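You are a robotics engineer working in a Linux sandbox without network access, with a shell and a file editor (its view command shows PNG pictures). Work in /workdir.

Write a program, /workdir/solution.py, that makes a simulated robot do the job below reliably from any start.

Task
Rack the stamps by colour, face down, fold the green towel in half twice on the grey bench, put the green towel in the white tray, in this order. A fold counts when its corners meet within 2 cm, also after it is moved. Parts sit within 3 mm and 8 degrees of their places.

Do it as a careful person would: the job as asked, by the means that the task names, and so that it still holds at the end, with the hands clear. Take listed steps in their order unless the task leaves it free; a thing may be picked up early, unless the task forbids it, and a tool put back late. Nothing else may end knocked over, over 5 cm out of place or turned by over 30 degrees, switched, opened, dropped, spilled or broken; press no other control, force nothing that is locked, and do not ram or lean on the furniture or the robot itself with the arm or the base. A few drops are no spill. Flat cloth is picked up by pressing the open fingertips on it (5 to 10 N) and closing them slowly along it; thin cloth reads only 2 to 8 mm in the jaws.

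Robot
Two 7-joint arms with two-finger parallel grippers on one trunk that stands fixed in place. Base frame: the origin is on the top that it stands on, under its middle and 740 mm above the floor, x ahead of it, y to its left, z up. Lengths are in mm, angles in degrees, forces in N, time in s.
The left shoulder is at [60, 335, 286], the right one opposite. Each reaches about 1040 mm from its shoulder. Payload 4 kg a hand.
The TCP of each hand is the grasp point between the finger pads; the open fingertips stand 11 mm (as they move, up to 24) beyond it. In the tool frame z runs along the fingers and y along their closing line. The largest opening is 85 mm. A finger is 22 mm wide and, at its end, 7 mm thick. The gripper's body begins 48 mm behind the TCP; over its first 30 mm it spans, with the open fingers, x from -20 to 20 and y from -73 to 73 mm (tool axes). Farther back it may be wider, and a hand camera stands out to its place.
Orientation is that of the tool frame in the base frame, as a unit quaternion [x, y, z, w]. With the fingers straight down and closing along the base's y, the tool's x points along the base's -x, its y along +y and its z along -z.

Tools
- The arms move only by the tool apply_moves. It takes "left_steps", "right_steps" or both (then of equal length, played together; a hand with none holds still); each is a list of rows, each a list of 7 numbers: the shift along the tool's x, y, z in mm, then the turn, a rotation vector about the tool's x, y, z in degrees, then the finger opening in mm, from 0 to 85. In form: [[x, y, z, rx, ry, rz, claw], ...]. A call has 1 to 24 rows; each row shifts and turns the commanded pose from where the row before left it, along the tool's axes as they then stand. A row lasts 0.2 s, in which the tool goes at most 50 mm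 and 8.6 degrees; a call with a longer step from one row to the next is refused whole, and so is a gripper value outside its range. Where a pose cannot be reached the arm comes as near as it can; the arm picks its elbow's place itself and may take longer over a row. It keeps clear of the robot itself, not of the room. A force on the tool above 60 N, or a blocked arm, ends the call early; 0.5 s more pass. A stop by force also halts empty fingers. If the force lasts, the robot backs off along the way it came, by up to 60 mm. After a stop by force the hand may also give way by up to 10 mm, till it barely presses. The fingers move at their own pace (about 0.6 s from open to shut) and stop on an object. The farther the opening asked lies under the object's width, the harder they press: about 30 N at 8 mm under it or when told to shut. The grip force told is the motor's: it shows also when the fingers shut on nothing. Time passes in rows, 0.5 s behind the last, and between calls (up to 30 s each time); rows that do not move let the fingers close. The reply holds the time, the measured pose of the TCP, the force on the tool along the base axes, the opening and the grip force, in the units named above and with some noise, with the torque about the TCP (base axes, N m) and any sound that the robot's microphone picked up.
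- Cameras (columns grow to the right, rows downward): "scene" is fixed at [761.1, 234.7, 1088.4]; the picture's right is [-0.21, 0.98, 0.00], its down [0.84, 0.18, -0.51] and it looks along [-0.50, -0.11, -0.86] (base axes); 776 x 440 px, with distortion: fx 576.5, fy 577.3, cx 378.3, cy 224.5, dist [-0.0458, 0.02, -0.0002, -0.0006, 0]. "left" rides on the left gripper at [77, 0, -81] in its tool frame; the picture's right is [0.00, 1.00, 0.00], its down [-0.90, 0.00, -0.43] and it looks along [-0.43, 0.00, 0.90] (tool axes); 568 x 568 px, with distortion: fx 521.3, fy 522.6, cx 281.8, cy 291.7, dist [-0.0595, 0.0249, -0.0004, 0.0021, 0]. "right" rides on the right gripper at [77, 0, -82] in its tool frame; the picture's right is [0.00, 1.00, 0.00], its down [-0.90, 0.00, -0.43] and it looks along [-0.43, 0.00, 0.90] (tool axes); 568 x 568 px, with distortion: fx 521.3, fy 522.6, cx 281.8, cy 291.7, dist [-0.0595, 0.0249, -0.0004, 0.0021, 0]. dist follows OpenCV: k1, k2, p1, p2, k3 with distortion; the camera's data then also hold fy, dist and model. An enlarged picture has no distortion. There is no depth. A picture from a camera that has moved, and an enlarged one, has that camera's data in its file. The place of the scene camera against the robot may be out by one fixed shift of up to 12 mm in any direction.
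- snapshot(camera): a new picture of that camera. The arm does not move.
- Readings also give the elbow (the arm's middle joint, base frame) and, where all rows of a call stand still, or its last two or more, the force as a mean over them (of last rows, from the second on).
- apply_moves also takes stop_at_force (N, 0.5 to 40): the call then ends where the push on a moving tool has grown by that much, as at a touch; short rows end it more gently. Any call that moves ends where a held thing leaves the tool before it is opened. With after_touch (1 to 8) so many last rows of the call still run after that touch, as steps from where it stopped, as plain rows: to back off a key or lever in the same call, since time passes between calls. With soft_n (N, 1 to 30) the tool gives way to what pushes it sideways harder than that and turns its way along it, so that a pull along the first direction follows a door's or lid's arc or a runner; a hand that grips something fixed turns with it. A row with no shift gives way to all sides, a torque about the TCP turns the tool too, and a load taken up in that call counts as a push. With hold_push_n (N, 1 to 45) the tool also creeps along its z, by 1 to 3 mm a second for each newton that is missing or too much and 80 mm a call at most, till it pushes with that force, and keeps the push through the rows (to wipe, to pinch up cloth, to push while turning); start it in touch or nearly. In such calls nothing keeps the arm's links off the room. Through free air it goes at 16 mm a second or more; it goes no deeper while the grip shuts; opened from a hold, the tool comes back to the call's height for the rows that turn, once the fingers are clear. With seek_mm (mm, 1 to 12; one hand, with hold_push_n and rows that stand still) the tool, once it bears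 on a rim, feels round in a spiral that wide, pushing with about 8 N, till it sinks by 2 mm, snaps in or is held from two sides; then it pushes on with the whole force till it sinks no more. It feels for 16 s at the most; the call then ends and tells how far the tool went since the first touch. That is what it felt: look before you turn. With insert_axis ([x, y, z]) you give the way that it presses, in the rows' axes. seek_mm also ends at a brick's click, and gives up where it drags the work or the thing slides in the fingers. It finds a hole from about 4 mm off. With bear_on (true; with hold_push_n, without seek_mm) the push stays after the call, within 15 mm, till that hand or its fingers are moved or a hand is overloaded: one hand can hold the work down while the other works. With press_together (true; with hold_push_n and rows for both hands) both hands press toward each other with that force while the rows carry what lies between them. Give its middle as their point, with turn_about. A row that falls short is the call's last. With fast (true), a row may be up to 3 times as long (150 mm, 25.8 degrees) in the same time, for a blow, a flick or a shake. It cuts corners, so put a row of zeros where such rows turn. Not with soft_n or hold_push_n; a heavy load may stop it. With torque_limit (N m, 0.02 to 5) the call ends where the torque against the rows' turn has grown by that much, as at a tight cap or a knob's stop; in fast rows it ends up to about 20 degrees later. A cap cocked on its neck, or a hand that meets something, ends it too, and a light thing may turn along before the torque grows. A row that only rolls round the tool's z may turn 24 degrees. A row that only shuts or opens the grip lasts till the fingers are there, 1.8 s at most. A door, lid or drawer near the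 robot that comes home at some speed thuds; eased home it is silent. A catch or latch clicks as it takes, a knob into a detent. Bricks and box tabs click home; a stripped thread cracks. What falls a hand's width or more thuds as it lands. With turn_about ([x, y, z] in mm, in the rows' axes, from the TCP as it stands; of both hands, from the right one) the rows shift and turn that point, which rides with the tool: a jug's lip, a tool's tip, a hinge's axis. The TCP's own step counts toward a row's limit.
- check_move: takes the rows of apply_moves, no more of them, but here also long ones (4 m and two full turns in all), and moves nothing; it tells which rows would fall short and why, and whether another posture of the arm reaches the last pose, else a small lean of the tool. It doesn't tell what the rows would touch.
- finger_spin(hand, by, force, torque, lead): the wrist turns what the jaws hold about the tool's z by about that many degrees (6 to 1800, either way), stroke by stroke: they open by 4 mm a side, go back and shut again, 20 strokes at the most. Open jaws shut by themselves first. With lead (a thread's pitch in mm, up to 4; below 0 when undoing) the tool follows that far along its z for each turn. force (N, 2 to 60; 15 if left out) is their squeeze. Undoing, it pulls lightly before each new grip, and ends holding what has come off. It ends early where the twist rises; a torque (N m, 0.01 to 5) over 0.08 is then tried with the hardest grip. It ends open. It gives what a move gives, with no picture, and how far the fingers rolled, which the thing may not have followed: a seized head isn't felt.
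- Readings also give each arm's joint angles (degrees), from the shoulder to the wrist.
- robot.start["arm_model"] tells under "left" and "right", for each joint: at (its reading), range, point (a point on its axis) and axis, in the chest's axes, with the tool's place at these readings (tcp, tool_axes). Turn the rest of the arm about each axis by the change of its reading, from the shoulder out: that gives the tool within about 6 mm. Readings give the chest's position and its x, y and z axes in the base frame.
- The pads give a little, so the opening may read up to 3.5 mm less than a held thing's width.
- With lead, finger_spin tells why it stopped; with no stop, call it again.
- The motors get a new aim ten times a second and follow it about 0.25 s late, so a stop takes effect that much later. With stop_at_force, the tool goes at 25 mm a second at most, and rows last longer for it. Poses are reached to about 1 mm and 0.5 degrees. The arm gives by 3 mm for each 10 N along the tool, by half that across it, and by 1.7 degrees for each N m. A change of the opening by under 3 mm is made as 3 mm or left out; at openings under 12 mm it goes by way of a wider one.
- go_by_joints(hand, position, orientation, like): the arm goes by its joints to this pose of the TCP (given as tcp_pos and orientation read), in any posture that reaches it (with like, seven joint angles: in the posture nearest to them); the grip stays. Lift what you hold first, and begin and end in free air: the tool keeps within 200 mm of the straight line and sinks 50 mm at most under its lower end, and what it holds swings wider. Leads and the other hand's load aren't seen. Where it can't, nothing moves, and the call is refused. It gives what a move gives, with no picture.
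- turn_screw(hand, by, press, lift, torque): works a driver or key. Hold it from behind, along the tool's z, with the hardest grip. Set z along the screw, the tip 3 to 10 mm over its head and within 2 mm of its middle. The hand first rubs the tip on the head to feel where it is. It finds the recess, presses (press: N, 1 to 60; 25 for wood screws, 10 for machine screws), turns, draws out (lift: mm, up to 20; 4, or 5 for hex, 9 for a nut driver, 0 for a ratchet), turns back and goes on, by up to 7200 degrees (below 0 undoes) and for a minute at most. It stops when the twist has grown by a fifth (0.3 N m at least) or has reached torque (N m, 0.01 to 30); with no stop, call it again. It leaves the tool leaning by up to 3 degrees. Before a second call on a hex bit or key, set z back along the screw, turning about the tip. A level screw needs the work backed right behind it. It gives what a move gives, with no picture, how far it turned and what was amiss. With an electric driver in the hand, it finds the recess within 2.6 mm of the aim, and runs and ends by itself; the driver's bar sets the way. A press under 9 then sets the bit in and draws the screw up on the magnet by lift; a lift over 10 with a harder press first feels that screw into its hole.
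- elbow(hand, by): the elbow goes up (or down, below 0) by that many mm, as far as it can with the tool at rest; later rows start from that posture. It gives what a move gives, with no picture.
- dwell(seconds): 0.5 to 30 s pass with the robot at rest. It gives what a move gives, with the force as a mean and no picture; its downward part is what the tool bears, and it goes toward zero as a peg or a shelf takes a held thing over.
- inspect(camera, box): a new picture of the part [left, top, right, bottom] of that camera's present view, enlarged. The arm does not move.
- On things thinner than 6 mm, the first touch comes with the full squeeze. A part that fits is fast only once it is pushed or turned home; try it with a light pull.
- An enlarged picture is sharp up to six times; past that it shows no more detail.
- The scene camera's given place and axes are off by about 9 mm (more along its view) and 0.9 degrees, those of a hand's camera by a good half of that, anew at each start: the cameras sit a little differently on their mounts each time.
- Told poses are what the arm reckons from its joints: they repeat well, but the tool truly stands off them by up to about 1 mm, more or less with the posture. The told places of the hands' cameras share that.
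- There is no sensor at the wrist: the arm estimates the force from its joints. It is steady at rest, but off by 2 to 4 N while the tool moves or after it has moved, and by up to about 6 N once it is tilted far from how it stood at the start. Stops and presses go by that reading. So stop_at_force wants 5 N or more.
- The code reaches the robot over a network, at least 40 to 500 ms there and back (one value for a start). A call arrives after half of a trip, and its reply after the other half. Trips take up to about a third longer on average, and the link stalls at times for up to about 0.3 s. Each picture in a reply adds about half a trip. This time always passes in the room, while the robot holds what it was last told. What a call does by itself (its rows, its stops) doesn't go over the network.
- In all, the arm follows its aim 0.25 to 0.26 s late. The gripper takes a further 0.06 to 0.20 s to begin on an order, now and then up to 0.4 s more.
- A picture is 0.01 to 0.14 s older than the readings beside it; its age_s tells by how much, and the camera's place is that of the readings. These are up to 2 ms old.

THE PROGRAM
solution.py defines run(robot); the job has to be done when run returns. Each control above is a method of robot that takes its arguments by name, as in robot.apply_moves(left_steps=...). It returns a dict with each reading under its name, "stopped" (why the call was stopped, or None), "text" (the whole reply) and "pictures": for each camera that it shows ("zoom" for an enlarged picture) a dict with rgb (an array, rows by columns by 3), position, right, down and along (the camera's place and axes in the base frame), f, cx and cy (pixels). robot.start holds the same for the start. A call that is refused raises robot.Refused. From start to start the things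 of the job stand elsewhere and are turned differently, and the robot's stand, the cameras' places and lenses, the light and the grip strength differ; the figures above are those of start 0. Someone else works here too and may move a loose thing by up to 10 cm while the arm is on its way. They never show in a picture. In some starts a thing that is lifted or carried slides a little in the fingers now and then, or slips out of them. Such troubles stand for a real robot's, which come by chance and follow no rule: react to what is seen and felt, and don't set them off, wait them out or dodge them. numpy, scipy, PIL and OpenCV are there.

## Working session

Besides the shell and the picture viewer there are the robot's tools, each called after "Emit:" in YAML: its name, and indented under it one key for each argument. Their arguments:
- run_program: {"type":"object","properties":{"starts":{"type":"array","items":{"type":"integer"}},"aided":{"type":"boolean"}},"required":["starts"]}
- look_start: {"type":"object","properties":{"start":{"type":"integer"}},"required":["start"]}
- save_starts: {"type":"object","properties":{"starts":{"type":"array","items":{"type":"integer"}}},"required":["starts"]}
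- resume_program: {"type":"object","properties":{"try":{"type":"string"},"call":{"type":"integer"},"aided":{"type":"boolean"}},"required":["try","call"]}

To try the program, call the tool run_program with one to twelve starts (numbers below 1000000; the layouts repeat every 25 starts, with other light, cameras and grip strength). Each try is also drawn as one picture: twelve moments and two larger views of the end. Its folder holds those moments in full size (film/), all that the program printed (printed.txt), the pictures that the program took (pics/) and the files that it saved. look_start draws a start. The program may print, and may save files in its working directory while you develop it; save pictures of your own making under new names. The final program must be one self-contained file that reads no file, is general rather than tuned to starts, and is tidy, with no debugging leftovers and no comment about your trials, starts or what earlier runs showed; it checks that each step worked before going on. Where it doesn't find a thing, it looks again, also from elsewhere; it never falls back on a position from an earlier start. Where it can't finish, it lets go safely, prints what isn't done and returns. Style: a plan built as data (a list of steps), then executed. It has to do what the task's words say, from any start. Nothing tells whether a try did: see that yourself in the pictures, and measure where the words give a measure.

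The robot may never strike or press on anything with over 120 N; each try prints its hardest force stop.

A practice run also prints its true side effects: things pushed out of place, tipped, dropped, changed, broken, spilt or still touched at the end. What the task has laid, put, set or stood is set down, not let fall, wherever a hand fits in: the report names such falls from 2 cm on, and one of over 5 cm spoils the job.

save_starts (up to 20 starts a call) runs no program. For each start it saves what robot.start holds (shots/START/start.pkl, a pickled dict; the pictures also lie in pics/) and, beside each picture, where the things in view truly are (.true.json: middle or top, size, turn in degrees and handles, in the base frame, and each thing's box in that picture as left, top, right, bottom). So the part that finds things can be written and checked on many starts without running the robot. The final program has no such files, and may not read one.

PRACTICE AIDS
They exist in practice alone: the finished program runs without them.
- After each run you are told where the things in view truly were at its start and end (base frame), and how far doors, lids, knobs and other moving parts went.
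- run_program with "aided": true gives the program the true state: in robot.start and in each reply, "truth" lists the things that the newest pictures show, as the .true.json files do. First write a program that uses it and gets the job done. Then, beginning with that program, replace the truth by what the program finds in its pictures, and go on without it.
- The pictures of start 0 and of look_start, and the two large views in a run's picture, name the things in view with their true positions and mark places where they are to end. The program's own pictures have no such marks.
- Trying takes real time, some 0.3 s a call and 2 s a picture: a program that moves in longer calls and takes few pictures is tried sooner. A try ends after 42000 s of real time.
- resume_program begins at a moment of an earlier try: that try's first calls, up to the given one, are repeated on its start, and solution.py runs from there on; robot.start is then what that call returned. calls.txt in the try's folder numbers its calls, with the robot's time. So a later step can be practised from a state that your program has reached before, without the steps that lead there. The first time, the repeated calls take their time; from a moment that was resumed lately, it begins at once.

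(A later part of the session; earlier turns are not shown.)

```bash
cd /workdir && cat src/50_towel.py
```

```text
# ---------------------------------------------------------------- folding the towel

PINCH_OPENING, PINCH_FORCE, PINCH_DEPTH = 46.0, 9.5, 26.0
CLOTH_RELEASE = 36.0
OVERHANG, DEEP_OVERHANG, CORNER_INSET = 15.0, 26.0, 15.0
DIAGONAL = float(np.hypot(TOWEL_WIDTH, TOWEL_LENGTH))
HANG_HEIGHT = TOWEL_LENGTH
LANE, FOLDED_LANE = 70.0, 30.0
LOOKOUTS = [(300, 150, 0), (300, -100, 0), (180, 150, 0), (330, 300, 0), (300, -250, 0)]


def pinching(place, height, rotation):
    """The pose with the opened fingertips at a height over a place."""
    return Pose(at_height(place, height) - rotation.apply(UP * tip_reach(PINCH_OPENING)), rotation)


class TowelWork:
    """Spreads the towel, folds it twice and lays it in the tray.

    Edges that have to meet are slid over the bench's front edge and taken by their faces, which leaves them flat."""

    def __init__(self, arms):
        self.arms = arms
        self.edge = None
        self.place = None
        self.rim = []
        self.spent = []
        self.holder = None
        self.limp = None
        self.kept = None
        self.twist = {}
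        self.front = {}
        self.ends = {}
        self.size = np.array([TOWEL_WIDTH, TOWEL_LENGTH])
        self.layers = 1
        self.spreads = []
        self.smooth = False

    def find_edge(self):
        edges = [find_front_edge(self.arms.look_down("left", (BENCH_HIGH[0] - 45, y, 0), 330)) for y in (-60, 40)]
        if np.ptp(edges) > 4:
            raise Trouble("the bench's front edge is not clearly to be seen")
        self.edge = np.mean(edges)
        log("edge", edges)

    def outline(self, hand):
        return Shape([self.arms.look(hand)], self.arms.grey[hand])

    def survey(self, hand, distance=400, level=CLOTH_LEVEL):
        """The towel's whole outline, from as many places as it takes."""
        arms, views = self.arms, []
        if self.place is None:
            scene = arms.look("scene")
            shape = Shape([scene], bench_grey(scene))
            self.place = shape.points.mean(0) if shape.area > 3000 else LOOKOUTS[0]
        low, high = (180, -250, 0), (400, 330 + 200 * SIDE[hand], 0)
        place = np.clip(self.place, low, high)
        for elsewhere in LOOKOUTS:
            views.append(arms.look_down(hand, place, distance))
            shape = Shape(views, arms.grey[hand], level)
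            if shape.area < 3000:
                place = np.clip(elsewhere, low, high)
                continue
            self.place, before = shape.points.mean(0), place
            if len(shape.cut) > 20:
                place = np.clip(0.6 * shape.cut[len(shape.cut) // 2] + 0.4 * self.place, low, high)
            if length(place - before) < 25 or len(views) > 2:
                return shape
        self.place = None
        raise Trouble("the towel is not to be seen")

    def holds(self, hand):
        return self.arms.grip[hand] == 0 and self.arms.opening(hand) >= 1.0

    def check_hold(self, *hands):
        log("hold", [self.arms.opening(hand) for hand in hands])
        for hand in hands:
            if not self.holds(hand):
                raise Trouble(f"the {hand} hand has no hold of the towel")

    def plan_pinch(self, hand, tip, other=None):
        """How well and with what turn a hand can close across a tip, with its camera on the cloth's side."""
        posts, choices = fixed_posts(hand) + self.arms.posts + self.rim, []
        other = other or self.arms.pose(other_than(hand))
        for skew, pitch in itertools.product((0, -25, 25, -45, 45), (0, -10, 10, -20, 20)):
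            yaw = heading(tip.inward) + 180 + skew
            poses = [pinching(tip.place + PINCH_DEPTH * tip.inward, z, attitude(yaw, pitch)) for z in (0, 55, 110)]
            room = min(min(ease(hand, pose), clearance(pose, PINCH_OPENING, posts) / 3, hand_gap(pose, other) / 2, 8)
                       for pose in poses)
            beyond = max(0, poses[0].position[0] + 22 * abs(towards(yaw)[1]) - self.edge)
            choices.append((room - beyond - abs(skew) / 15 - abs(pitch) / 5, yaw, pitch))
        return max(choices)

    def pinch(self, hand, tip):
        """Presses the open fingertips on a tip of the towel and closes them; where no fold rises, it takes more.

        Tells whether the tip was a crisp corner, which lies out square and rises at once."""
        arms, self.twist[hand] = self.arms, 0
        for more in (0, 4, 8, 12):
            _, yaw, pitch = self.plan_pinch(hand, tip)
            rotation, above = attitude(yaw, pitch), 10 + abs(pitch) / 5
            arms.travel(hand, pinching(tip.place + PINCH_DEPTH * tip.inward, 130, rotation), PINCH_OPENING + 20)
            seen = [other for other in self.outline(hand).tips() if length(other.place - tip.place) < 35]
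            if not seen:
                raise Trouble("the towel's tip is no longer where it was")
            tip = min(seen, key=lambda other: length(other.place - tip.place) + other.angle / 4)
            log("pinch", hand, tip.place, heading(tip.inward), tip.angle, yaw, pitch, towel())
            spot, opening = tip.place + (PINCH_DEPTH + more) * tip.inward, PINCH_OPENING + 2 * more
            descent = [pinching(spot, height, rotation) for height in (75, 30, above)]
            if min(hand_gap(pose, arms.pose(other_than(hand))) for pose in descent) < 2:
                raise Trouble("the other hand leaves no room at the towel's tip")
            arms.move({hand: descent}, 25, {hand: opening})
            arms.pause()
            ramp = np.r_[[opening] * 6, np.arange(opening - 4, 12, -4), 0]
            arms.follow({hand: [Pose(arms.pose(hand).position, rotation)] * len(ramp)}, {hand: ramp},
                        hold_push_n=PINCH_FORCE + float(np.clip(arms.force(hand)[2], -3, 3)))
            log("  shut", arms.force(hand), arms.tips(hand) - spot, arms.opening(hand))
            arms.push({hand: arms.shifted(hand, 30 * UP)}, 15)
            if self.holds(hand) and not arms.reading["stopped"]:
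                self.kept = None if self.kept == hand else self.kept
                return not more and 89.5 < tip.angle < 100
            self.release([hand])
        raise Trouble("the fingers raise no fold in the towel")

    def release(self, hands, away=0.0, opening=CLOTH_RELEASE, rise=12):
        """Opens the fingers, draws them away from the cloth while it sinks off them, and rises clear of it."""
        arms = self.arms
        arms.set_grip({hand: opening for hand in hands})
        arms.move({hand: arms.shifted(hand, away + rise * UP) for hand in hands}, 8)
        arms.move({hand: arms.shifted(hand, 110 * UP) for hand in hands}, 25)

    def yaw(self, hand):
        """The yaw in which a hand closes along x. Without twist, its camera is on the other hand's side."""
        return 90 * SIDE[hand] + self.twist[hand]

    def lean(self, hand):
        """With their cameras twisted outwards the hands can work close together, if their wrists lean apart."""
        return 8 * SIDE[hand] if self.twist[hand] else 0

    def carry(self, span, stations, step=20):
        """Moves both hands, span apart, through stations.

        Each gives their middle, the turn of their line, and either one lean ahead or the leans of each hand."""
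        def pose(hand, middle, turn, *leans):
            lean = leans[HANDS.index(hand)] if len(leans) > 1 else (leans[0], 0)
            return tips_at(np.array(middle) + SIDE[hand] * span / 2 * towards(90 + turn),
                           self.yaw(hand) + turn, lean)

        self.arms.move({hand: [pose(hand, *station) for station in stations] for hand in HANDS}, step)
        self.check_hold(*HANDS)

    def span(self):
        return length((self.arms.tips("left") - self.arms.tips("right"))[:2])

    def middle(self, hands=HANDS):
        return np.mean([self.arms.tips(hand) for hand in hands], 0)

    def stretch(self, span, hands):
        """Draws the hands apart to a span, or till the cloth between them is taut."""
        arms, more = self.arms, span - self.span()
        line = unit((arms.tips("left") - arms.tips("right")) * (1, 1, 0))
        if more > 0:
            arms.push({hand: arms.shifted(hand, SIDE[hand] * more / len(hands) * line) for hand in hands}, 4,
                      stop_at_force=7)
        log("stretched", round(span - more), self.span(), arms.force("left"), arms.force("right"))
        self.check_hold(*HANDS)

    def keep(self, hand):
        """Leaves the towel to one hand: the other lets go and makes room."""
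        other, self.holder = other_than(hand), hand
        if self.holds(other):
            self.release([other])
        self.arms.rest(other)

    def keep_corner(self):
        """Prepares to start afresh from a corner that is still held, the limp one if may be, but once only."""
        fresh = [hand for hand in HANDS if self.holds(hand) and hand != self.kept]
        if not fresh:
            return self.let_go()
        self.kept = self.limp if self.limp in fresh else fresh[0]
        log("keep", self.kept, self.limp, fresh)
        self.keep(self.kept)

    def take_corner(self):
        """A hand takes a flat, square corner on its side; one that has not served before goes first."""
        self.layers, self.limp = 1, None
        if self.holder and self.holds(self.holder):
            return
        hand = "left" if self.place is not None and self.place[1] > 330 else "right"
        self.arms.rest(other_than(hand))
        shape = self.survey(hand)

        def merit(tip):
            awkward = 8 * max(0, 5 - self.plan_pinch(hand, tip)[0]) + max(0, 110 - tip.place[0]) / 2
            spent = 40 * sum(length(tip.place[:2] - place[:2]) < 60 for place in self.spent[-3:])
            log("  tip", tip.place, round(shape.flaws(tip.place)), round(awkward), spent)
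            return SIDE[hand] * tip.place[1] / 8 - shape.flaws(tip.place) - awkward - spent

        tip = max(shape.tips(), key=merit, default=None)
        if tip is None:
            raise Trouble("no corner of the towel is to be seen")
        self.spent.append(tip.place)
        self.pinch(hand, tip)
        self.holder = hand

    def hang(self, hand, yaw):
        """Lifts the towel with one hand till it hangs free over the bench."""
        position, rotation = self.arms.pose(hand)
        top = np.array([self.edge - 80, 90 - 60 * SIDE[hand], DIAGONAL + 5])
        halfway = Pose(np.array([self.edge - 125, (position[1] + top[1]) / 2, max(position[2], 220)]), rotation)
        self.arms.move({hand: [roomy(hand, halfway), tips_at(top, yaw, (0, 22 * SIDE[hand]))]}, 30)
        return top

    def trail(self, hand):
        """Hangs the towel from a hand and trails it along the bench; gives the tip that comes last.

        It is drawn in over the bench's edge, which wipes that tip out flat, unless a thick bunch may slip out there."""
        arms, side, x, out = self.arms, SIDE[hand], self.edge - 145, self.edge + 40
        self.place = np.array([x, 85 + 120 * side, 0])
        _, y, top = self.hang(hand, 180 * side + self.twist[hand])
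        self.check_hold(hand)
        way = [((out, y, top), 180, -15, 22), ((out, y, top - 130), 180, -10, 20)] if arms.opening(hand) < 4.5 else []
        way += [((140, y, 340), 180, 35, 5), ((180, y + 140 * side, 290), 135, 35, 0),
                ((x, 85 + 360 * side, 130), 90, 18, -8)]
        arms.move({hand: [tips_at(place, yaw * side + self.twist[hand], (ahead, outward * side))
                          for place, yaw, ahead, outward in way]}, 25)
        other, held = other_than(hand), arms.tips(hand)
        shape = Shape([arms.look_down(other, (x + 20, 85 + 50 * side, 0), 400)], arms.grey[other])
        tips = [tip for tip in shape.tips() if tip.inward @ unit(held - tip.place) > 0]
        tail = max(tips, key=lambda tip: length(tip.place - held) - tip.angle / 2, default=None)
        if tail is None:
            raise Trouble("the towel does not trail out")
        log("kite", tail.place, length(tail.place - held), tail.angle, shape.flaws(tail.place), towel())
        return tail

    def take_diagonal(self):
        """The free hand takes the trailing corner. If that is not the opposite one, it trails the towel in its turn."""
        for _ in range(5):
            hand, other = self.holder, other_than(self.holder)
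            tail = self.trail(hand)
            self.pinch(other, tail)
            if length(tail.place - self.arms.tips(hand)) > TOWEL_LENGTH - 7:
                return
            self.keep(other)
        raise Trouble("the towel does not hang open")

    def next_corner(self, shape, hand):
        """Of the towel laid down from its diagonal, the free corner that comes first along the hem from a hand."""
        held = self.arms.tips(hand)
        tips = [tip for tip in shape.tips() if tip.place[0] > held[0] + 60 and length(tip.place - held) > 120]
        if not tips:
            raise Trouble("no free corner of the towel is to be seen")
        return max(tips, key=lambda tip: SIDE[hand] * heading(tip.place - held) - tip.angle / 4)

    def lean_away(self, hand, tip):
        """Leans a hand about its fingertips, so that it leaves the other one room at a tip.

        The right one leans less to its side, where its elbow would swing to the wall."""
        def leaning(lean):
            return tips_at(self.arms.tips(hand), self.yaw(hand), lean)

        def merit(lean):
            room = min(ease(hand, leaning(lean)), clearance(leaning(lean), 0, fixed_posts(hand) + self.arms.posts), 3)
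            return 3 * room + self.plan_pinch(other_than(hand), tip, leaning(lean))[0]

        leans = {"left": [(25, 20), (25, 10), (35, 25), (25, 0)], "right": [(38, -10), (45, -15), (38, 0), (25, 0)]}
        log("  lean", [round(merit(lean)) for lean in leans[hand]])
        self.arms.move({hand: leaning(max(leans[hand], key=merit))})

    def take_short_side(self):
        """Lays the towel down from its diagonal. The hand farther from the upper layer's free corner changes to it."""
        arms, taut = self.arms, DIAGONAL - 2 * PINCH_DEPTH
        self.carry(min(self.span(), taut) - 10, [((300, 0, 200), 0, 25), ((260, 30, 290), 0, 40)], 30)
        self.stretch(taut, HANDS)
        self.carry(self.span() - 8, [((self.edge + 50, 70, 260), 0, 0), ((self.edge + 50, 70, 140), 0, 0),
                                     ((self.edge - 135, 70, 115), 1, 20), ((self.edge - 230, 70, 20), 2, 25)])
        self.place = np.array([self.edge - 100, 70, 0])
        shape = Shape([arms.look_closely(self.place, 190)], arms.grey["scene"])

        def on_top(hand):
            corner = self.next_corner(shape, hand).place
            too_far = length(corner - arms.tips(hand)) > TOWEL_WIDTH + 25
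            log("  top", hand, corner, too_far, shape.hem_strength(corner, -SIDE[hand] * np.arange(105, 156, 2)))
            return not too_far, shape.hem_strength(corner, -SIDE[hand] * np.arange(105, 156, 2))

        keeper = max(HANDS, key=on_top) if self.span() > TOWEL_LENGTH - 15 else "right"
< truncated lines 287-356 >
...= float(np.clip(max(arms.force(hand)[2] for hand in HANDS), 0, 3))
        rows = 3 + int(max(length(on(hand, 1, 0).position - on(hand, 0, 0).position) for hand in HANDS) / 10)
        parts = np.r_[[0] * 4, np.linspace(0, 1, min(rows, 19)), 1]
        log("  press", [(arms.tips(hand)[2].round(1), arms.force(hand)[2]) for hand in HANDS])
        arms.follow({hand: [on(hand, part, level) for part in parts] for hand in HANDS}, hold_push_n=7 + offset)
        log("  pressed", [(arms.tips(hand)[2].round(1), arms.force(hand)[2]) for hand in HANDS])
        lifted = {hand: on(hand, 1, 100) for hand in HANDS}
        if arms.push(lifted, 25):
            arms.move(lifted, 25)

    def slide_out(self, y, overhang):
        """Slides the towel's front side just over the bench's edge; tells along y where to take its corners.

        Few layers droop soon, and then look shorter from above."""
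        corners, least = self.front, min(overhang, 10 + 5 * self.layers) - 7
        half = length(corners["left"] - corners["right"]) / 2
        for _ in range(4):
            self.slide(corners, [(self.edge + overhang, y, 0)], 27 + overhang)
            corners = {hand: self.outline(hand).front_corner(SIDE[hand], (self.edge, y + SIDE[hand] * half))
                       for hand in HANDS}
            y = (corners["left"][1] + corners["right"][1]) / 2
            log("slid", corners, towel())
            if all(least < corner[0] - self.edge < overhang + 7 for corner in corners.values()):
                return {hand: corners[hand][1] - CORNER_INSET * SIDE[hand] for hand in HANDS}
        raise Trouble("the towel did not slide to the bench's edge")

    def take_faces(self, places, overhang=OVERHANG, leans=None):
        """Takes the cloth that sticks out over the bench's edge by its faces; the lower finger sweeps it up."""
        arms, tilt, more = self.arms, 50, overhang - OVERHANG
        wide, clear = 48 + 1.3 * more, 28 + more
        across = np.array([-np.cos(np.radians(tilt)), 0, np.sin(np.radians(tilt))])

        def lower_tip_at(hand, out, z, opening):
            lean = leans[HANDS.index(hand)] if leans else self.lean(hand)
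            place = (self.edge + out + 11 * np.sin(np.radians(abs(lean))), places[hand], z)
            return tips_at(place + across * opening / 2, self.yaw(hand), (tilt - max(z - 3, 0) / 4, lean), opening)

        def go(step, *stations):
            arms.move({hand: [lower_tip_at(hand, *station) for station in stations] for hand in HANDS}, step,
                      dict.fromkeys(HANDS, [station[2] for station in stations]))

        go(35, (clear, 60, wide), (clear, -8 - more, wide), (more / 2, -24 - more, wide))
        go(20, (more, -15 - more / 3, wide), (4, -7, wide), (0, -4, 48), (0, 0, 48), (0, 2, 30), (0, 3, 12),
           (0, 3, 0), (0, 3, 0))
        arms.pause()
        log("face", [(arms.force(hand), arms.opening(hand)) for hand in HANDS])
        if not all(self.holds(hand) and arms.opening(hand) < 11 for hand in HANDS):
            go(15, (0, 3, 12), (0, 2, 30), (0, 0, 48), (clear, -4, wide), (clear, 60, wide))
            raise Trouble("the fingers missed the towel's edge, or rolled it up")

    def flat_side(self, shape):
        """The right and the left corner of the short side that faces the bench's edge."""
        def misfit(pair):
            right, left = (tip.place for tip in pair)
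            lack, angles = TOWEL_WIDTH - length(left - right), [shape.around(tip.place, 50)[0] for tip in pair]
            return max(lack / 35, -lack / 20, abs(heading(left - right) - 90) / 35,
                       shape.crookedness(right, left) / 29, np.abs(np.subtract(angles, 95)).max() / 40)

        facing = [tip for tip in shape.tips() if tip.inward @ AHEAD < 0]
        pair = min(itertools.permutations(facing, 2), key=misfit, default=None)
        log("hem", pair and [misfit(pair), pair[0].place, pair[1].place, shape.crookedness(pair[0].place, pair[1].place), [shape.around(t.place, 50)[0] for t in pair]], towel())
        if pair is None or misfit(pair) > 1:
            raise Trouble("the towel does not lie flat")
        return [shape.corner(-tip.inward, tip.place) for tip in pair]

    def find_side(self):
        """Notes the corners of the short side that faces the bench's edge, and whether that side lies smooth."""
        self.arms.rest("left")
        shape = self.survey("right", 430)
        right, left = self.flat_side(shape)
        self.smooth = (abs(length(left - right) - TOWEL_WIDTH) < 18 and shape.crookedness(right, left) < 15
                       and self.is_sharp(shape, right) and self.is_sharp(shape, left))
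        self.twist = dict.fromkeys(HANDS, 0 if self.smooth else -180)
        ahead = np.cross(unit(left - right), UP)
        self.front = {"left": shape.on_hem(left, ahead), "right": shape.on_hem(right, ahead)}

    def find_hem(self):
        """Finds the flat side. Where it may hang over the bench's edge unseen, the towel is slid back first."""
        self.layers = 1
        for _ in range(3):
            self.find_side()
            if max(corner[0] for corner in self.front.values()) < self.edge - 2:
                break
            self.slide(self.front, [(self.edge - 55, LANE, 0)], 42)
        else:
            raise Trouble("the towel hangs over the bench's edge")
        if self.spreads[-1] >= (6 if self.smooth else 4):
            raise Trouble("the towel does not come smooth")

    def take_hem(self):
        """Hangs the towel from the side that faces the bench's edge. A pull along it opens rolled corners."""
        self.take_faces(self.slide_out(LANE, OVERHANG if self.smooth else OVERHANG + 3))
        y = self.middle()[1]
        self.carry(self.span() + 3, [((self.edge - 20, y, 80), 0, 30)], 30)
        if self.smooth:
            self.size = np.array([1, TOWEL_LENGTH / TOWEL_WIDTH]) * length(self.front["left"] - self.front["right"])
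        else:
            self.stretch(TOWEL_WIDTH - 15, HANDS)
        self.carry(self.span(), [((350, y, 240), 0, 20)], 30)

    def find_ends(self, ahead):
        """Notes the corners that lie ahead of the hands on their way; tells whether both are sharp and in line."""
        shapes = {hand: self.outline(hand) for hand in HANDS}
        self.ends = {hand: shapes[hand].corner(ahead + SIDE[hand] * LEFT, self.arms.tips(hand) + 90 * ahead)
                     for hand in HANDS}
        ahead = towards(heading(ahead) + heading(self.ends["left"] - self.ends["right"]) - 90)
        log("ends", self.ends, length(self.ends["left"] - self.ends["right"]), towel())
        log("  line", [length(shapes[hand].on_hem(end, ahead, 70) - end) for hand, end in self.ends.items()])
        return all(self.is_sharp(shapes[hand], end) and length(shapes[hand].on_hem(end, ahead, 70) - end) < 7.5
                   for hand, end in self.ends.items())

    def lay_half(self):
        """Lays the lower half of the hanging towel down, and brings the held side half way over it."""
        self.draw_in(170, 245)
        if not self.smooth:
            raise Trouble("the towel's side was not smooth when it was taken")
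        self.carry(self.span(), [((175, LANE, 165), 0, 25), ((275, LANE, 95), 0, 0)])
        if not self.find_ends(AHEAD):
            raise Trouble("a corner of the towel is rolled up")
        hem = self.ends["left"] - self.ends["right"]
        if abs(length(hem) - self.size[0]) > 10 or abs(heading(hem) - 90) > 7:
            raise Trouble("the towel does not lie down straight")

    def lay_onto(self, span, ahead, stations, drift):
        """Brings the held corners down on the lying ones, allowing for their drift when they are let go.

        Stations tell how far short of the aim and how high the hands are, and their leans."""
        left, right = (self.ends[hand] - at_height(drift, 0) for hand in HANDS)
        middle, turn = (left + right) / 2, heading(left - right) - 90
        ahead = towards(heading(ahead) + turn)
        self.carry(span, [(middle - short * ahead + z * UP, turn, *leans) for short, z, *leans in stations], 15)
        self.place = middle - 60 * ahead

    def check_fold(self, crease, size):
        """Makes sure of a fold whose crease faces a direction, and notes the front corners."""
        self.arms.rest("left")
        shape = self.survey("right", 150 + size[0])
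        log("fold", towel())
        if not shape.is_folded(crease, size):
            raise Trouble("the towel's corners do not meet")
        self.front = {hand: shape.corner(AHEAD + SIDE[hand] * LEFT) for hand in HANDS}
        self.layers = round(self.size.prod() / size.prod())

    def fold_once(self):
        """Brings the held side onto the other on a shallow slope, which keeps it drawn, and slips the fingers out."""
        self.lay_onto(self.span(), AHEAD, [(40, 65, 20), (12, 30, 38), (0, 16, 45)], (15, 0))
        self.release(HANDS, 35 * AHEAD, 14, 0)
        log("laid", peek(self.arms, 200, (270, 70, 0)))

    def turn_round(self):
        """Slides the folded towel through a quarter turn, so that one end faces the bench's edge."""
        back = np.cross(UP, unit(self.ends["left"] - self.ends["right"])) * self.size[1] / 4
        x, y, _ = self.place = np.array([self.edge - 8 - self.size[0] / 2, FOLDED_LANE, 0])
        self.slide({hand: self.ends[hand] + back for hand in HANDS}, [(x - 10, LANE, 45), (x, y, 90)], 0, -8)
        self.arms.rest("right")

    def check_first_fold(self):
        self.check_fold(-LEFT, self.size / (1, 2))

    def fold_twice(self):
        """Takes both layers at the front end and lays it on the other end."""
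        arms, self.twist = self.arms, dict.fromkeys(HANDS, -180)
        self.take_faces(self.slide_out(FOLDED_LANE, OVERHANG))
        span, start = self.span() + 2, at_height(self.middle(), 0)
        arc = ((-20, 45, 35, 8), (-70, 100, 15, 8), (-128, 120, 0, 8), (-184, 100, -5, 3))
        self.carry(span, [(start + (x, 0, z), 0, (tilt, lean), (tilt, -8)) for x, z, tilt, lean in arc], 15)
        self.find_ends(-AHEAD)
        descent = [(70, 100, (-5, 3), (-5, -9)), (25, 55, (0, -1), (2, -9)), (0, 14, (6, -3), (8, -9))]
        self.lay_onto(span, -AHEAD, descent, (-26, -1))
        self.release(HANDS, -42 * AHEAD, 20, -2.5)
        arms.move({hand: arms.shifted(hand, (130, 100 * SIDE[hand], 0)) for hand in HANDS})

    def check_second_fold(self):
        self.check_fold(AHEAD, self.size[::-1] / 2)

    def locate_tray(self):
        """Glare can hide a part of the rim, so the tray has to be seen twice in about the same place."""
        guess = find_tray(self.arms.look("scene"))
        sightings = [guess[0]] if guess else []
        for place in sightings + [(x, y, 0) for y in (530, 440, 620) for x in (170, 330, 250)]:
            tray = find_tray(self.arms.look_down("left", np.maximum(place, 170 * AHEAD), 470))
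            log("tray", guess, tray)
            if tray and any(length(tray[0] - earlier) < 50 for earlier in sightings):
                self.rim = rim_posts(*tray)
                return tray
            if tray:
                sightings.append(tray[0])
        raise Trouble("the tray is not to be seen")

    def put_in_tray(self):
        """Takes the folded towel by both ends of its last crease, hangs it into the tray and lays it down there."""
        arms, leans = self.arms, (0, -30)
        places = self.slide_out(FOLDED_LANE, DEEP_OVERHANG)
        arms.move({hand: arms.shifted(hand, (0, 100 * SIDE[hand], 30)) for hand in HANDS})
        waiting = arms.pose("left")
        tray, turn = self.locate_tray()
        arms.travel("left", waiting, 48)
        self.take_faces({"left": places["left"] - 10, "right": places["right"] + 15}, DEEP_OVERHANG, leans)
        log("gripped", "PEEK" in globals() and peek(arms, 130, at_height(self.middle(), 0) - (60, 0, 0)))
        hanging, along = self.size[0] / 2 - DEEP_OVERHANG, towards(turn)

        def arc(foot, turn):
            """From hanging over a place to lying on from it, always drawn a little."""
            way = [(0, hanging + 55)] + [(hanging * towards(angle)[1] + angle / 3, hanging * towards(angle)[0])
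                                         for angle in (0, 25, 50, 75, 82)]
            return [(foot + ahead * towards(turn) + z * UP, turn, *((23, lean) for lean in leans)) for ahead, z in way]

        up = arc(at_height(self.middle(), 0) - (hanging + 20) * AHEAD, 0)[::-1]
        down = arc(at_height(tray, TRAY_FLOOR) - (self.size[0] / 2 - 48) * along, turn)
        past_shoulder = (at_height(SHOULDER["left"] + 205 * AHEAD, down[0][0][2]), *down[0][1:])
        span = self.span() + 1
        for stations in (up, [past_shoulder, down[0]], down[1:4], down[4:]):
            self.carry(span, stations)
            log("way", arms.opening("left"), arms.opening("right"), "PEEK" in globals() and peek(arms, 170, at_height(self.middle(), 60)))
        self.release(HANDS, (DEEP_OVERHANG - 5) * along, 20, 0)
        self.place = tray
        arms.move({"right": arms.shifted("right", (0, -400, 30))})
        arms.rest("right")

    def check_tray(self):
        """Makes sure that the towel lies inside the tray, still folded, and takes the hand away."""
        tray, turn = self.locate_tray()
        shape = self.survey("left", 350, TRAY_FLOOR + 2 * CLOTH_LEVEL)
        if (np.abs((shape.points - tray) @ np.c_[towards(turn), towards(turn + 90)]) > TRAY_SIZE / 2).any():
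            raise Trouble("the towel does not lie inside the tray")
        log("fold", towel())
        if not shape.is_folded(towards(turn), self.size[::-1] / 2):
            raise Trouble("the towel's corners no longer meet")
        self.arms.travel("left", tips_at((self.edge, 200, 250), 135))

    def let_go(self):
        """Lays down on the bench whatever the hands hold of the towel, and takes them away.

        An unfolded towel that is up in the air may hang beyond the bench's edge, so it is first lifted clear."""
        arms = self.arms
        holding = [hand for hand in HANDS if self.holds(hand)]
        for hand in HANDS:
            if hand not in holding:
                arms.rest(hand)
        if not holding:
            return
        middle = self.middle(holding)
        if self.layers == 1 and middle[2] > 50:
            hand = max(holding, key=arms.opening)
            self.keep(hand)
            self.hang(hand, self.yaw(hand))
            holding, self.place = [hand], np.array([self.edge - 150, LANE, 0])
            way = {hand: [tips_at(self.place + (0, y, z), self.yaw(hand), (10, 0)) for y, z in ((0, 200), (-130, 20))]}
        else:
            goal = np.clip(middle, (250, -100, 20), (self.edge - 100, 250, 20))
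            way = {hand: [arms.shifted(hand, at_height(goal, z) - middle) for z in (max(middle[2], 20), 20)]
                   for hand in holding}
        arms.push(way, 25)
        self.spent += [arms.tips(hand) for hand in holding]
        self.release(holding)
        for hand in holding:
            arms.rest(hand)
```

```bash
cd /workdir && sed -n 284,360p src/50_towel.py; cat src/90_plan.py; cat src/40_towelvision.py
```

```text
            return not too_far, shape.hem_strength(corner, -SIDE[hand] * np.arange(105, 156, 2))

        keeper = max(HANDS, key=on_top) if self.span() > TOWEL_LENGTH - 15 else "right"
        taker = other_than(keeper)
        self.spent += [arms.tips(hand) for hand in HANDS]
        self.kept = keeper
        self.release([taker], 10 * AHEAD)
        tip = self.next_corner(Shape([arms.look_down(taker, self.place, 380)], arms.grey[taker]), keeper)
        log("triangle", keeper, tip.place, length(tip.place - arms.tips(keeper)), towel())
        if not 160 < length(tip.place - arms.tips(keeper)) < TOWEL_WIDTH + 10:
            raise Trouble("the towel's short side does not lie free")
        self.lean_away(keeper, tip)
        self.limp = keeper if self.pinch(taker, tip) else taker
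        self.kept = None
        arms.move({hand: arms.shifted(hand, 100 * UP) for hand in HANDS}, 30)
        self.stretch(TOWEL_WIDTH - 55, [taker])
        if self.span() < TOWEL_WIDTH - 110:
            raise Trouble("the towel's short side does not come free")
        self.twist = {hand: 20 * SIDE[hand] for hand in HANDS}
        self.carry(self.span() - 3, [((350, 80, 280), 0, 20)], 30)
        self.spreads.append(0)

    def draw_in(self, x, z):
        """Hangs the towel from both hands and draws it in over the bench's edge, so that its lower side lies flat."""
        edge, top = self.edge, HANG_HEIGHT + 5
        for step, stations in ((30, [(edge - 50, top, 10)]),
                               (25, [(edge + 30, top, 0), (edge + 30, top - 80, 0), (330, 230, 15), (250, z, 25),
                                     (x, z, 35)])):
            self.carry(self.span(), [((x, LANE, z), 0, lean) for x, z, lean in stations], step)

    def spread(self):
        """Draws the towel in from its pinched side, and lets go only if the other side lies flat."""
        self.check_hold(*HANDS)
        self.draw_in(170, 175)
        self.place = np.array([self.edge - 130, LANE, 0])
        self.flat_side(Shape([self.arms.look_closely(self.place, 210)], self.arms.grey["scene"]))
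        self.lay_down()

    def lay_down(self):
        """Lays the held side down behind the flat one, by which the towel is taken next."""
        if not all(map(self.holds, HANDS)):
            return self.let_go()
        self.carry(self.span(), [((185, LANE, 130), 0, 25), ((235, LANE, 50), 0, 30), ((265, LANE, 18), 0, 45)])
        self.release(HANDS, 35 * AHEAD, 20, 0)
        self.spreads[-1] += 1

    def is_sharp(self, shape, corner):
        """Whether a corner lies out flat: a rolled one looks blunt. Cloth that was handled much is allowed more."""
        log("  sharp", shape.around(corner, 45)[0])
        return shape.around(corner, 45)[0] < 107.5 + max(0, sum(self.spreads) - 3)

    def slide(self, ends, way, behind, lean=0):
        """Slides the towel, with the fingertips pressed on it behind the ends of a line on it.

        The way lists where the line's middle comes to, and how far the line is turned from the bench's edge there."""
        arms, opening, line = self.arms, 16, ends["left"] - ends["right"]
        way = np.array([(*(ends["right"] + line / 2)[:2], heading(line) - 90), *way])

        def on(hand, part, z):
            x, y, turn = (np.interp(part, np.linspace(0, 1, len(way)), column) for column in way.T)
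            place = (x, y, z) - behind * towards(turn) + SIDE[hand] * (length(line) / 2 - 25) * towards(turn + 90)
            return tips_at(place, self.yaw(hand) + turn, (tilt, lean + self.lean(hand)), opening)

        for tilt in (0, 10, 20):
            if min(ease("left", on("left", part, z)) for part in (0, 0.5, 1) for z in (0, 100)) > 2:
                break
        for hand in reversed(HANDS):
            if arms.miss(hand, on(hand, 0, 90)) > 30:
                above = on(hand, 0, 110)
                arms.travel(hand, Pose(above.position + 50 * SIDE[hand] * LEFT, above.rotation), opening)
        level = 1 + CLOTH_LEVEL * self.layers
        arms.move({hand: [on(hand, 0, z) for z in (40, level + 8, level)] for hand in HANDS})
        offset = float(np.clip(max(arms.force(hand)[2] for hand in HANDS), 0, 3))
        rows = 3 + int(max(length(on(hand, 1, 0).position - on(hand, 0, 0).position) for hand in HANDS) / 10)
        parts = np.r_[[0] * 4, np.linspace(0, 1, min(rows, 19)), 1]
        log("  press", [(arms.tips(hand)[2].round(1), arms.force(hand)[2]) for hand in HANDS])
        arms.follow({hand: [on(hand, part, level) for part in parts] for hand in HANDS}, hold_push_n=7 + offset)
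# ---------------------------------------------------------------- the plan

# After trouble in a step its recovery runs, and the plan goes on from the step whose action is its fallback.
Step = namedtuple("Step", "aim action recovery fallback tries")


def make_plan(arms):
    stamps, towel = StampWork(arms), TowelWork(arms)
    return [
        Step("find the rack", stamps.find_rack, arms.pause, stamps.find_rack, 3),
        Step("rack the stamps by colour, face down", stamps.rack_all, stamps.let_go, stamps.rack_all, 10),
        Step("check the rack", stamps.check_rack, stamps.raise_fallen, stamps.rack_all, 4),
        Step("find the bench's front edge", towel.find_edge, arms.pause, towel.find_edge, 3),
        Step("bring in the right hand", stamps.hand_over, arms.pause, stamps.hand_over, 3),
        Step("take the towel by a corner", towel.take_corner, towel.let_go, towel.take_corner, 10),
        Step("take the opposite corner", towel.take_diagonal, towel.keep_corner, towel.take_corner, 15),
        Step("take the towel by a short side", towel.take_short_side, towel.keep_corner, towel.take_corner, 15),
        Step("spread the towel", towel.spread, towel.keep_corner, towel.take_corner, 15),
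        Step("find the towel's flat side", towel.find_hem, towel.let_go, towel.take_corner, 12),
        Step("take the towel's flat side", towel.take_hem, towel.let_go, towel.find_hem, 12),
        Step("lay half of the towel down", towel.lay_half, towel.lay_down, towel.find_hem, 30),
        Step("fold the towel in half", towel.fold_once, towel.let_go, towel.take_corner, 5),
        Step("turn the folded towel", towel.turn_round, towel.let_go, towel.check_first_fold, 5),
        Step("check the first fold", towel.check_first_fold, towel.let_go, towel.take_corner, 5),
        Step("fold the towel in half again", towel.fold_twice, towel.let_go, towel.check_first_fold, 6),
        Step("check the second fold", towel.check_second_fold, towel.let_go, towel.take_corner, 4),
        Step("put the towel in the tray", towel.put_in_tray, towel.let_go, towel.check_second_fold, 5),
        Step("check the towel in the tray", towel.check_tray, towel.let_go, towel.take_corner, 4),
    ]


def execute(plan, troubles, at=0):
    """Works through a plan; gives the steps that are not done."""
    failures = [0] * len(plan)
    while at < len(plan):
        step = plan[at]
        mark(at, plan)  #dev
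        try:
            step.action()
            at += 1
        except troubles as trouble:
            print(f"{step.aim}: {trouble}")
            log("TROUBLE", step.aim, trouble)
            try:
                step.recovery()
            except troubles as further:
                print(f"while letting go: {further}")
                log("TROUBLE2", further)
            failures[at] += 1
            if failures[at] >= step.tries:
                break
            at = [other.action for other in plan].index(step.fallback)
    return plan[at:]


def run(robot):
    for step in execute(make_plan(Arms(robot)), (Trouble, robot.Refused, ValueError, IndexError)):
        print("not done:", step.aim)
# ---------------------------------------------------------------- finding the towel, the tray and the bench's edge

CLOTH_LEVEL = 2.0
GREEN = 0.065

# A point where the towel's outline sticks out, the angle that the cloth fills there, and the way into it.
Tip = namedtuple("Tip", "place angle inward")


def greenness(view, grey):
    """For each pixel, how far green outweighs both red and blue, against the bench's grey."""
    logs = np.log((cv2.GaussianBlur(view.rgb, (0, 0), 1.0) / grey * np.mean(grey)) + 4).astype(np.float32)
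    return logs[..., 1] - np.maximum(logs[..., 0], logs[..., 2])


class Shape:
    """The outline of the towel on the bench, as one or more pictures from above show it."""

    def __init__(self, views, grey, level=CLOTH_LEVEL):
        self.grid = Grid((-150, BENCH_LOW[1]), BENCH_HIGH + (130, 0), level, 1.0)
        seen, bare = np.zeros((2, *self.grid.shape), bool)
        self.shade = np.zeros(self.grid.shape)
        for view in views:
            sees = view.sees(self.grid.points)
            self.shade[~seen] = np.log(view.sample(self.grid.points).sum(2) + 10)[~seen]
            seen |= sees
            bare |= sees & (view.sample(self.grid.points, greenness(view, grey)) < GREEN)
        green = ndimage.binary_closing(seen & ~bare, iterations=2)
        labels, _ = ndimage.label(ndimage.binary_opening(green))
        sizes = np.bincount(labels.ravel(), minlength=2)[1:]
        self.mask = ndimage.binary_fill_holes(labels == 1 + sizes.argmax())
        self.points = self.grid.points[self.mask] * (1, 1, 0)
        self.area = len(self.points) * self.grid.cell ** 2
        rim = self.mask & ~ndimage.binary_erosion(self.mask)
        hidden = ndimage.binary_dilation(~seen, iterations=3)
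        self.outline = self.grid.points[rim & ~hidden] * (1, 1, 0)
        self.cut = self.grid.points[rim & hidden] * (1, 1, 0)

    def around(self, place, radius):
        """The angle that the cloth fills round a place, and the way into the middle of that cloth."""
        offsets = self.points - at_height(place, 0)
        near = offsets[length(offsets) < radius]
        return 360 * len(near) * self.grid.cell ** 2 / (np.pi * radius ** 2), unit(near.sum(0))

    def tips(self, radius=30):
        size = 2 * int(radius / self.grid.cell) + 1
        disc = cv2.getStructuringElement(cv2.MORPH_ELLIPSE, (size, size)).astype(np.float32)
        free = (1 - cv2.filter2D(self.mask.astype(np.float32), -1, disc / disc.sum())) * self.mask
        places = [at_height(self.grid.points[at], 0) for at in peaks(free, 0.6, size * 0.7)]
        return [Tip(place, *self.around(place, radius)) for place in places
                if length(self.cut - place).min(initial=99) > 15]

    def flaws(self, place):
        """How unlike a flat, square corner the cloth round a tip is."""
        angles, ways = zip(*(self.around(place, radius) for radius in (25, 45, 70)))
        inner = ndimage.binary_erosion(self.mask & (length(self.grid.points - place) < 60), iterations=6)
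        rumples = ndimage.gaussian_gradient_magnitude(self.shade, 1.5)[inner]
        return (np.abs(np.subtract(angles, 95)).mean() + 50 * length(ways[0] - ways[-1])
                + 500 * np.percentile(np.r_[rumples, 0.2], 95))

    def hem_strength(self, place, courses):
        """How plainly a hem runs across other cloth, from a corner along one of the courses."""
        inner = ndimage.binary_erosion(self.mask, iterations=7)
        best = 0.0
        for course in courses:
            along, aside = np.meshgrid(np.arange(10, 260.0), np.arange(-9, 10.0), indexing="ij")
            points = place + along[..., None] * towards(course) + aside[..., None] * towards(course + 90)
            at = np.moveaxis(self.grid.index(points), -1, 0)
            line = ndimage.gaussian_filter(ndimage.map_coordinates(self.shade, at, order=1), (8, 1), order=(0, 2))
            crossing = ndimage.map_coordinates(inner, at, order=0).all(1)
            best = max(best, line[crossing, 3:-3][:90].max(1).sum())
        return best

    def crookedness(self, right, left):
        """How far the outline strays from a straight hem between two points, which has the cloth behind it."""
        ahead = np.cross(unit(left - right), UP)
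        points = np.linspace(right, left, 30)[2:-2, None] + np.arange(-29.5, 30)[:, None] * ahead
        cloth = ndimage.map_coordinates(self.mask, np.moveaxis(self.grid.index(points), -1, 0), order=0)
        return np.abs(cloth.sum(1) - 30).max()

    def corner(self, outward, near=None):
        """Where the cloth (or the part of it near a place) sticks out farthest in a direction."""
        points = self.points if near is None else self.points[length(self.points - at_height(near, 0)) < 80]
        if not len(points):
            raise Trouble("a corner of the towel is not where it should be")
        out = points @ unit(outward)
        return points[out > out.max() - 2].mean(0) + 2 * unit(outward)

    def on_hem(self, corner, ahead, beside=40):
        """A corner, moved ahead as far as the hem beside it reaches: the corner itself may droop or be rolled."""
        offsets = self.points - corner
        return corner + ahead * (offsets[np.abs(offsets @ np.cross(UP, ahead)) < beside] @ ahead).max()

    def front_corner(self, side, near):
        return self.on_hem(self.corner(AHEAD + side * LEFT, near), AHEAD)

    def is_folded(self, crease, size):
        """Whether the layers meet: then they fill a rectangle of a size, along and across the crease."""
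        aside = np.cross(UP, crease)
        corners = np.array([[self.corner(end * crease + side * aside) for side in (1, -1)] for end in (1, -1)])
        width, depths = length(corners[1, 0] - corners[1, 1]), length(corners[0] - corners[1])
        log("fold is", width - size[0], depths - size[1], round(100 * self.area / size.prod()))
        return abs(width - size[0]) < 16 and np.abs(depths + 2 - size[1]).max() < 14 and self.area > 0.93 * size.prod()


def find_front_edge(view):
    """How far ahead the bench ends: the strongest step in colour that runs straight across the picture."""
    grid = Grid(view.origin - (110, 60, 0), view.origin + (130, 60, 0), 0, 0.5)
    step = ndimage.gaussian_filter(np.log(view.sample(grid.points) + 10), (1.5, 3, 0), order=(1, 0, 0))
    strength = np.median(length(step) * view.sees(grid.points), axis=1)
    return grid.points[strength.argmax(), 0, 0]


def rim_posts(middle, turn):
    """The tray's rim as a row of upright cylinders."""
    around = np.clip(2 * circle_points(np.zeros(3), [1.0])[:, 0, :2], -1, 1) * TRAY_SIZE / 2
    return [(*(middle + x * towards(turn) + y * towards(turn + 90))[:2], 6, TRAY_HEIGHT) for x, y in around]


def find_tray(view):
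    """The middle of the tray on the bench's left part and the heading of its long sides, from its bright rim."""
    grid = Grid((-30, 220), BENCH_HIGH + 60, TRAY_HEIGHT, 2.0)
    rim = cv2.morphologyEx(np.log(view.sample(grid.points).min(2) + 10), cv2.MORPH_TOPHAT, np.ones((7, 7)))
    rim = cv2.GaussianBlur(cv2.dilate(np.minimum(rim, 0.2) * view.sees(grid.points), np.ones((3, 3))), (0, 0), 1.0)
    stops = np.array([[1, 1], [1, 0], [1, -1], [0, -1], [-1, -1], [-1, 0], [-1, 1], [0, 1]]) * (TRAY_SIZE / 2 - 2)
    reach, best, found = int(length(stops[0]) / grid.cell) + 2, 0.035, None
    for turn in range(-90, 90, 2):
        ends = np.round(reach + stops @ [towards(turn)[1::-1], towards(turn + 90)[1::-1]] / grid.cell).astype(int)
        pieces = [cv2.line(np.zeros((2 * reach + 1,) * 2, np.float32), *ends[[k - 1, k]].tolist(), 1) for k in range(8)]
        fits = [cv2.filter2D(rim, -1, piece / piece.sum(), borderType=cv2.BORDER_CONSTANT) for piece in pieces]
        score = 1 / np.mean(1 / np.maximum(fits, 0.01), 0)
        if score.max() > best:
            best, found = score.max(), (at_height(grid.place(np.unravel_index(score.argmax(), grid.shape)), 0), turn)
    return found
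```

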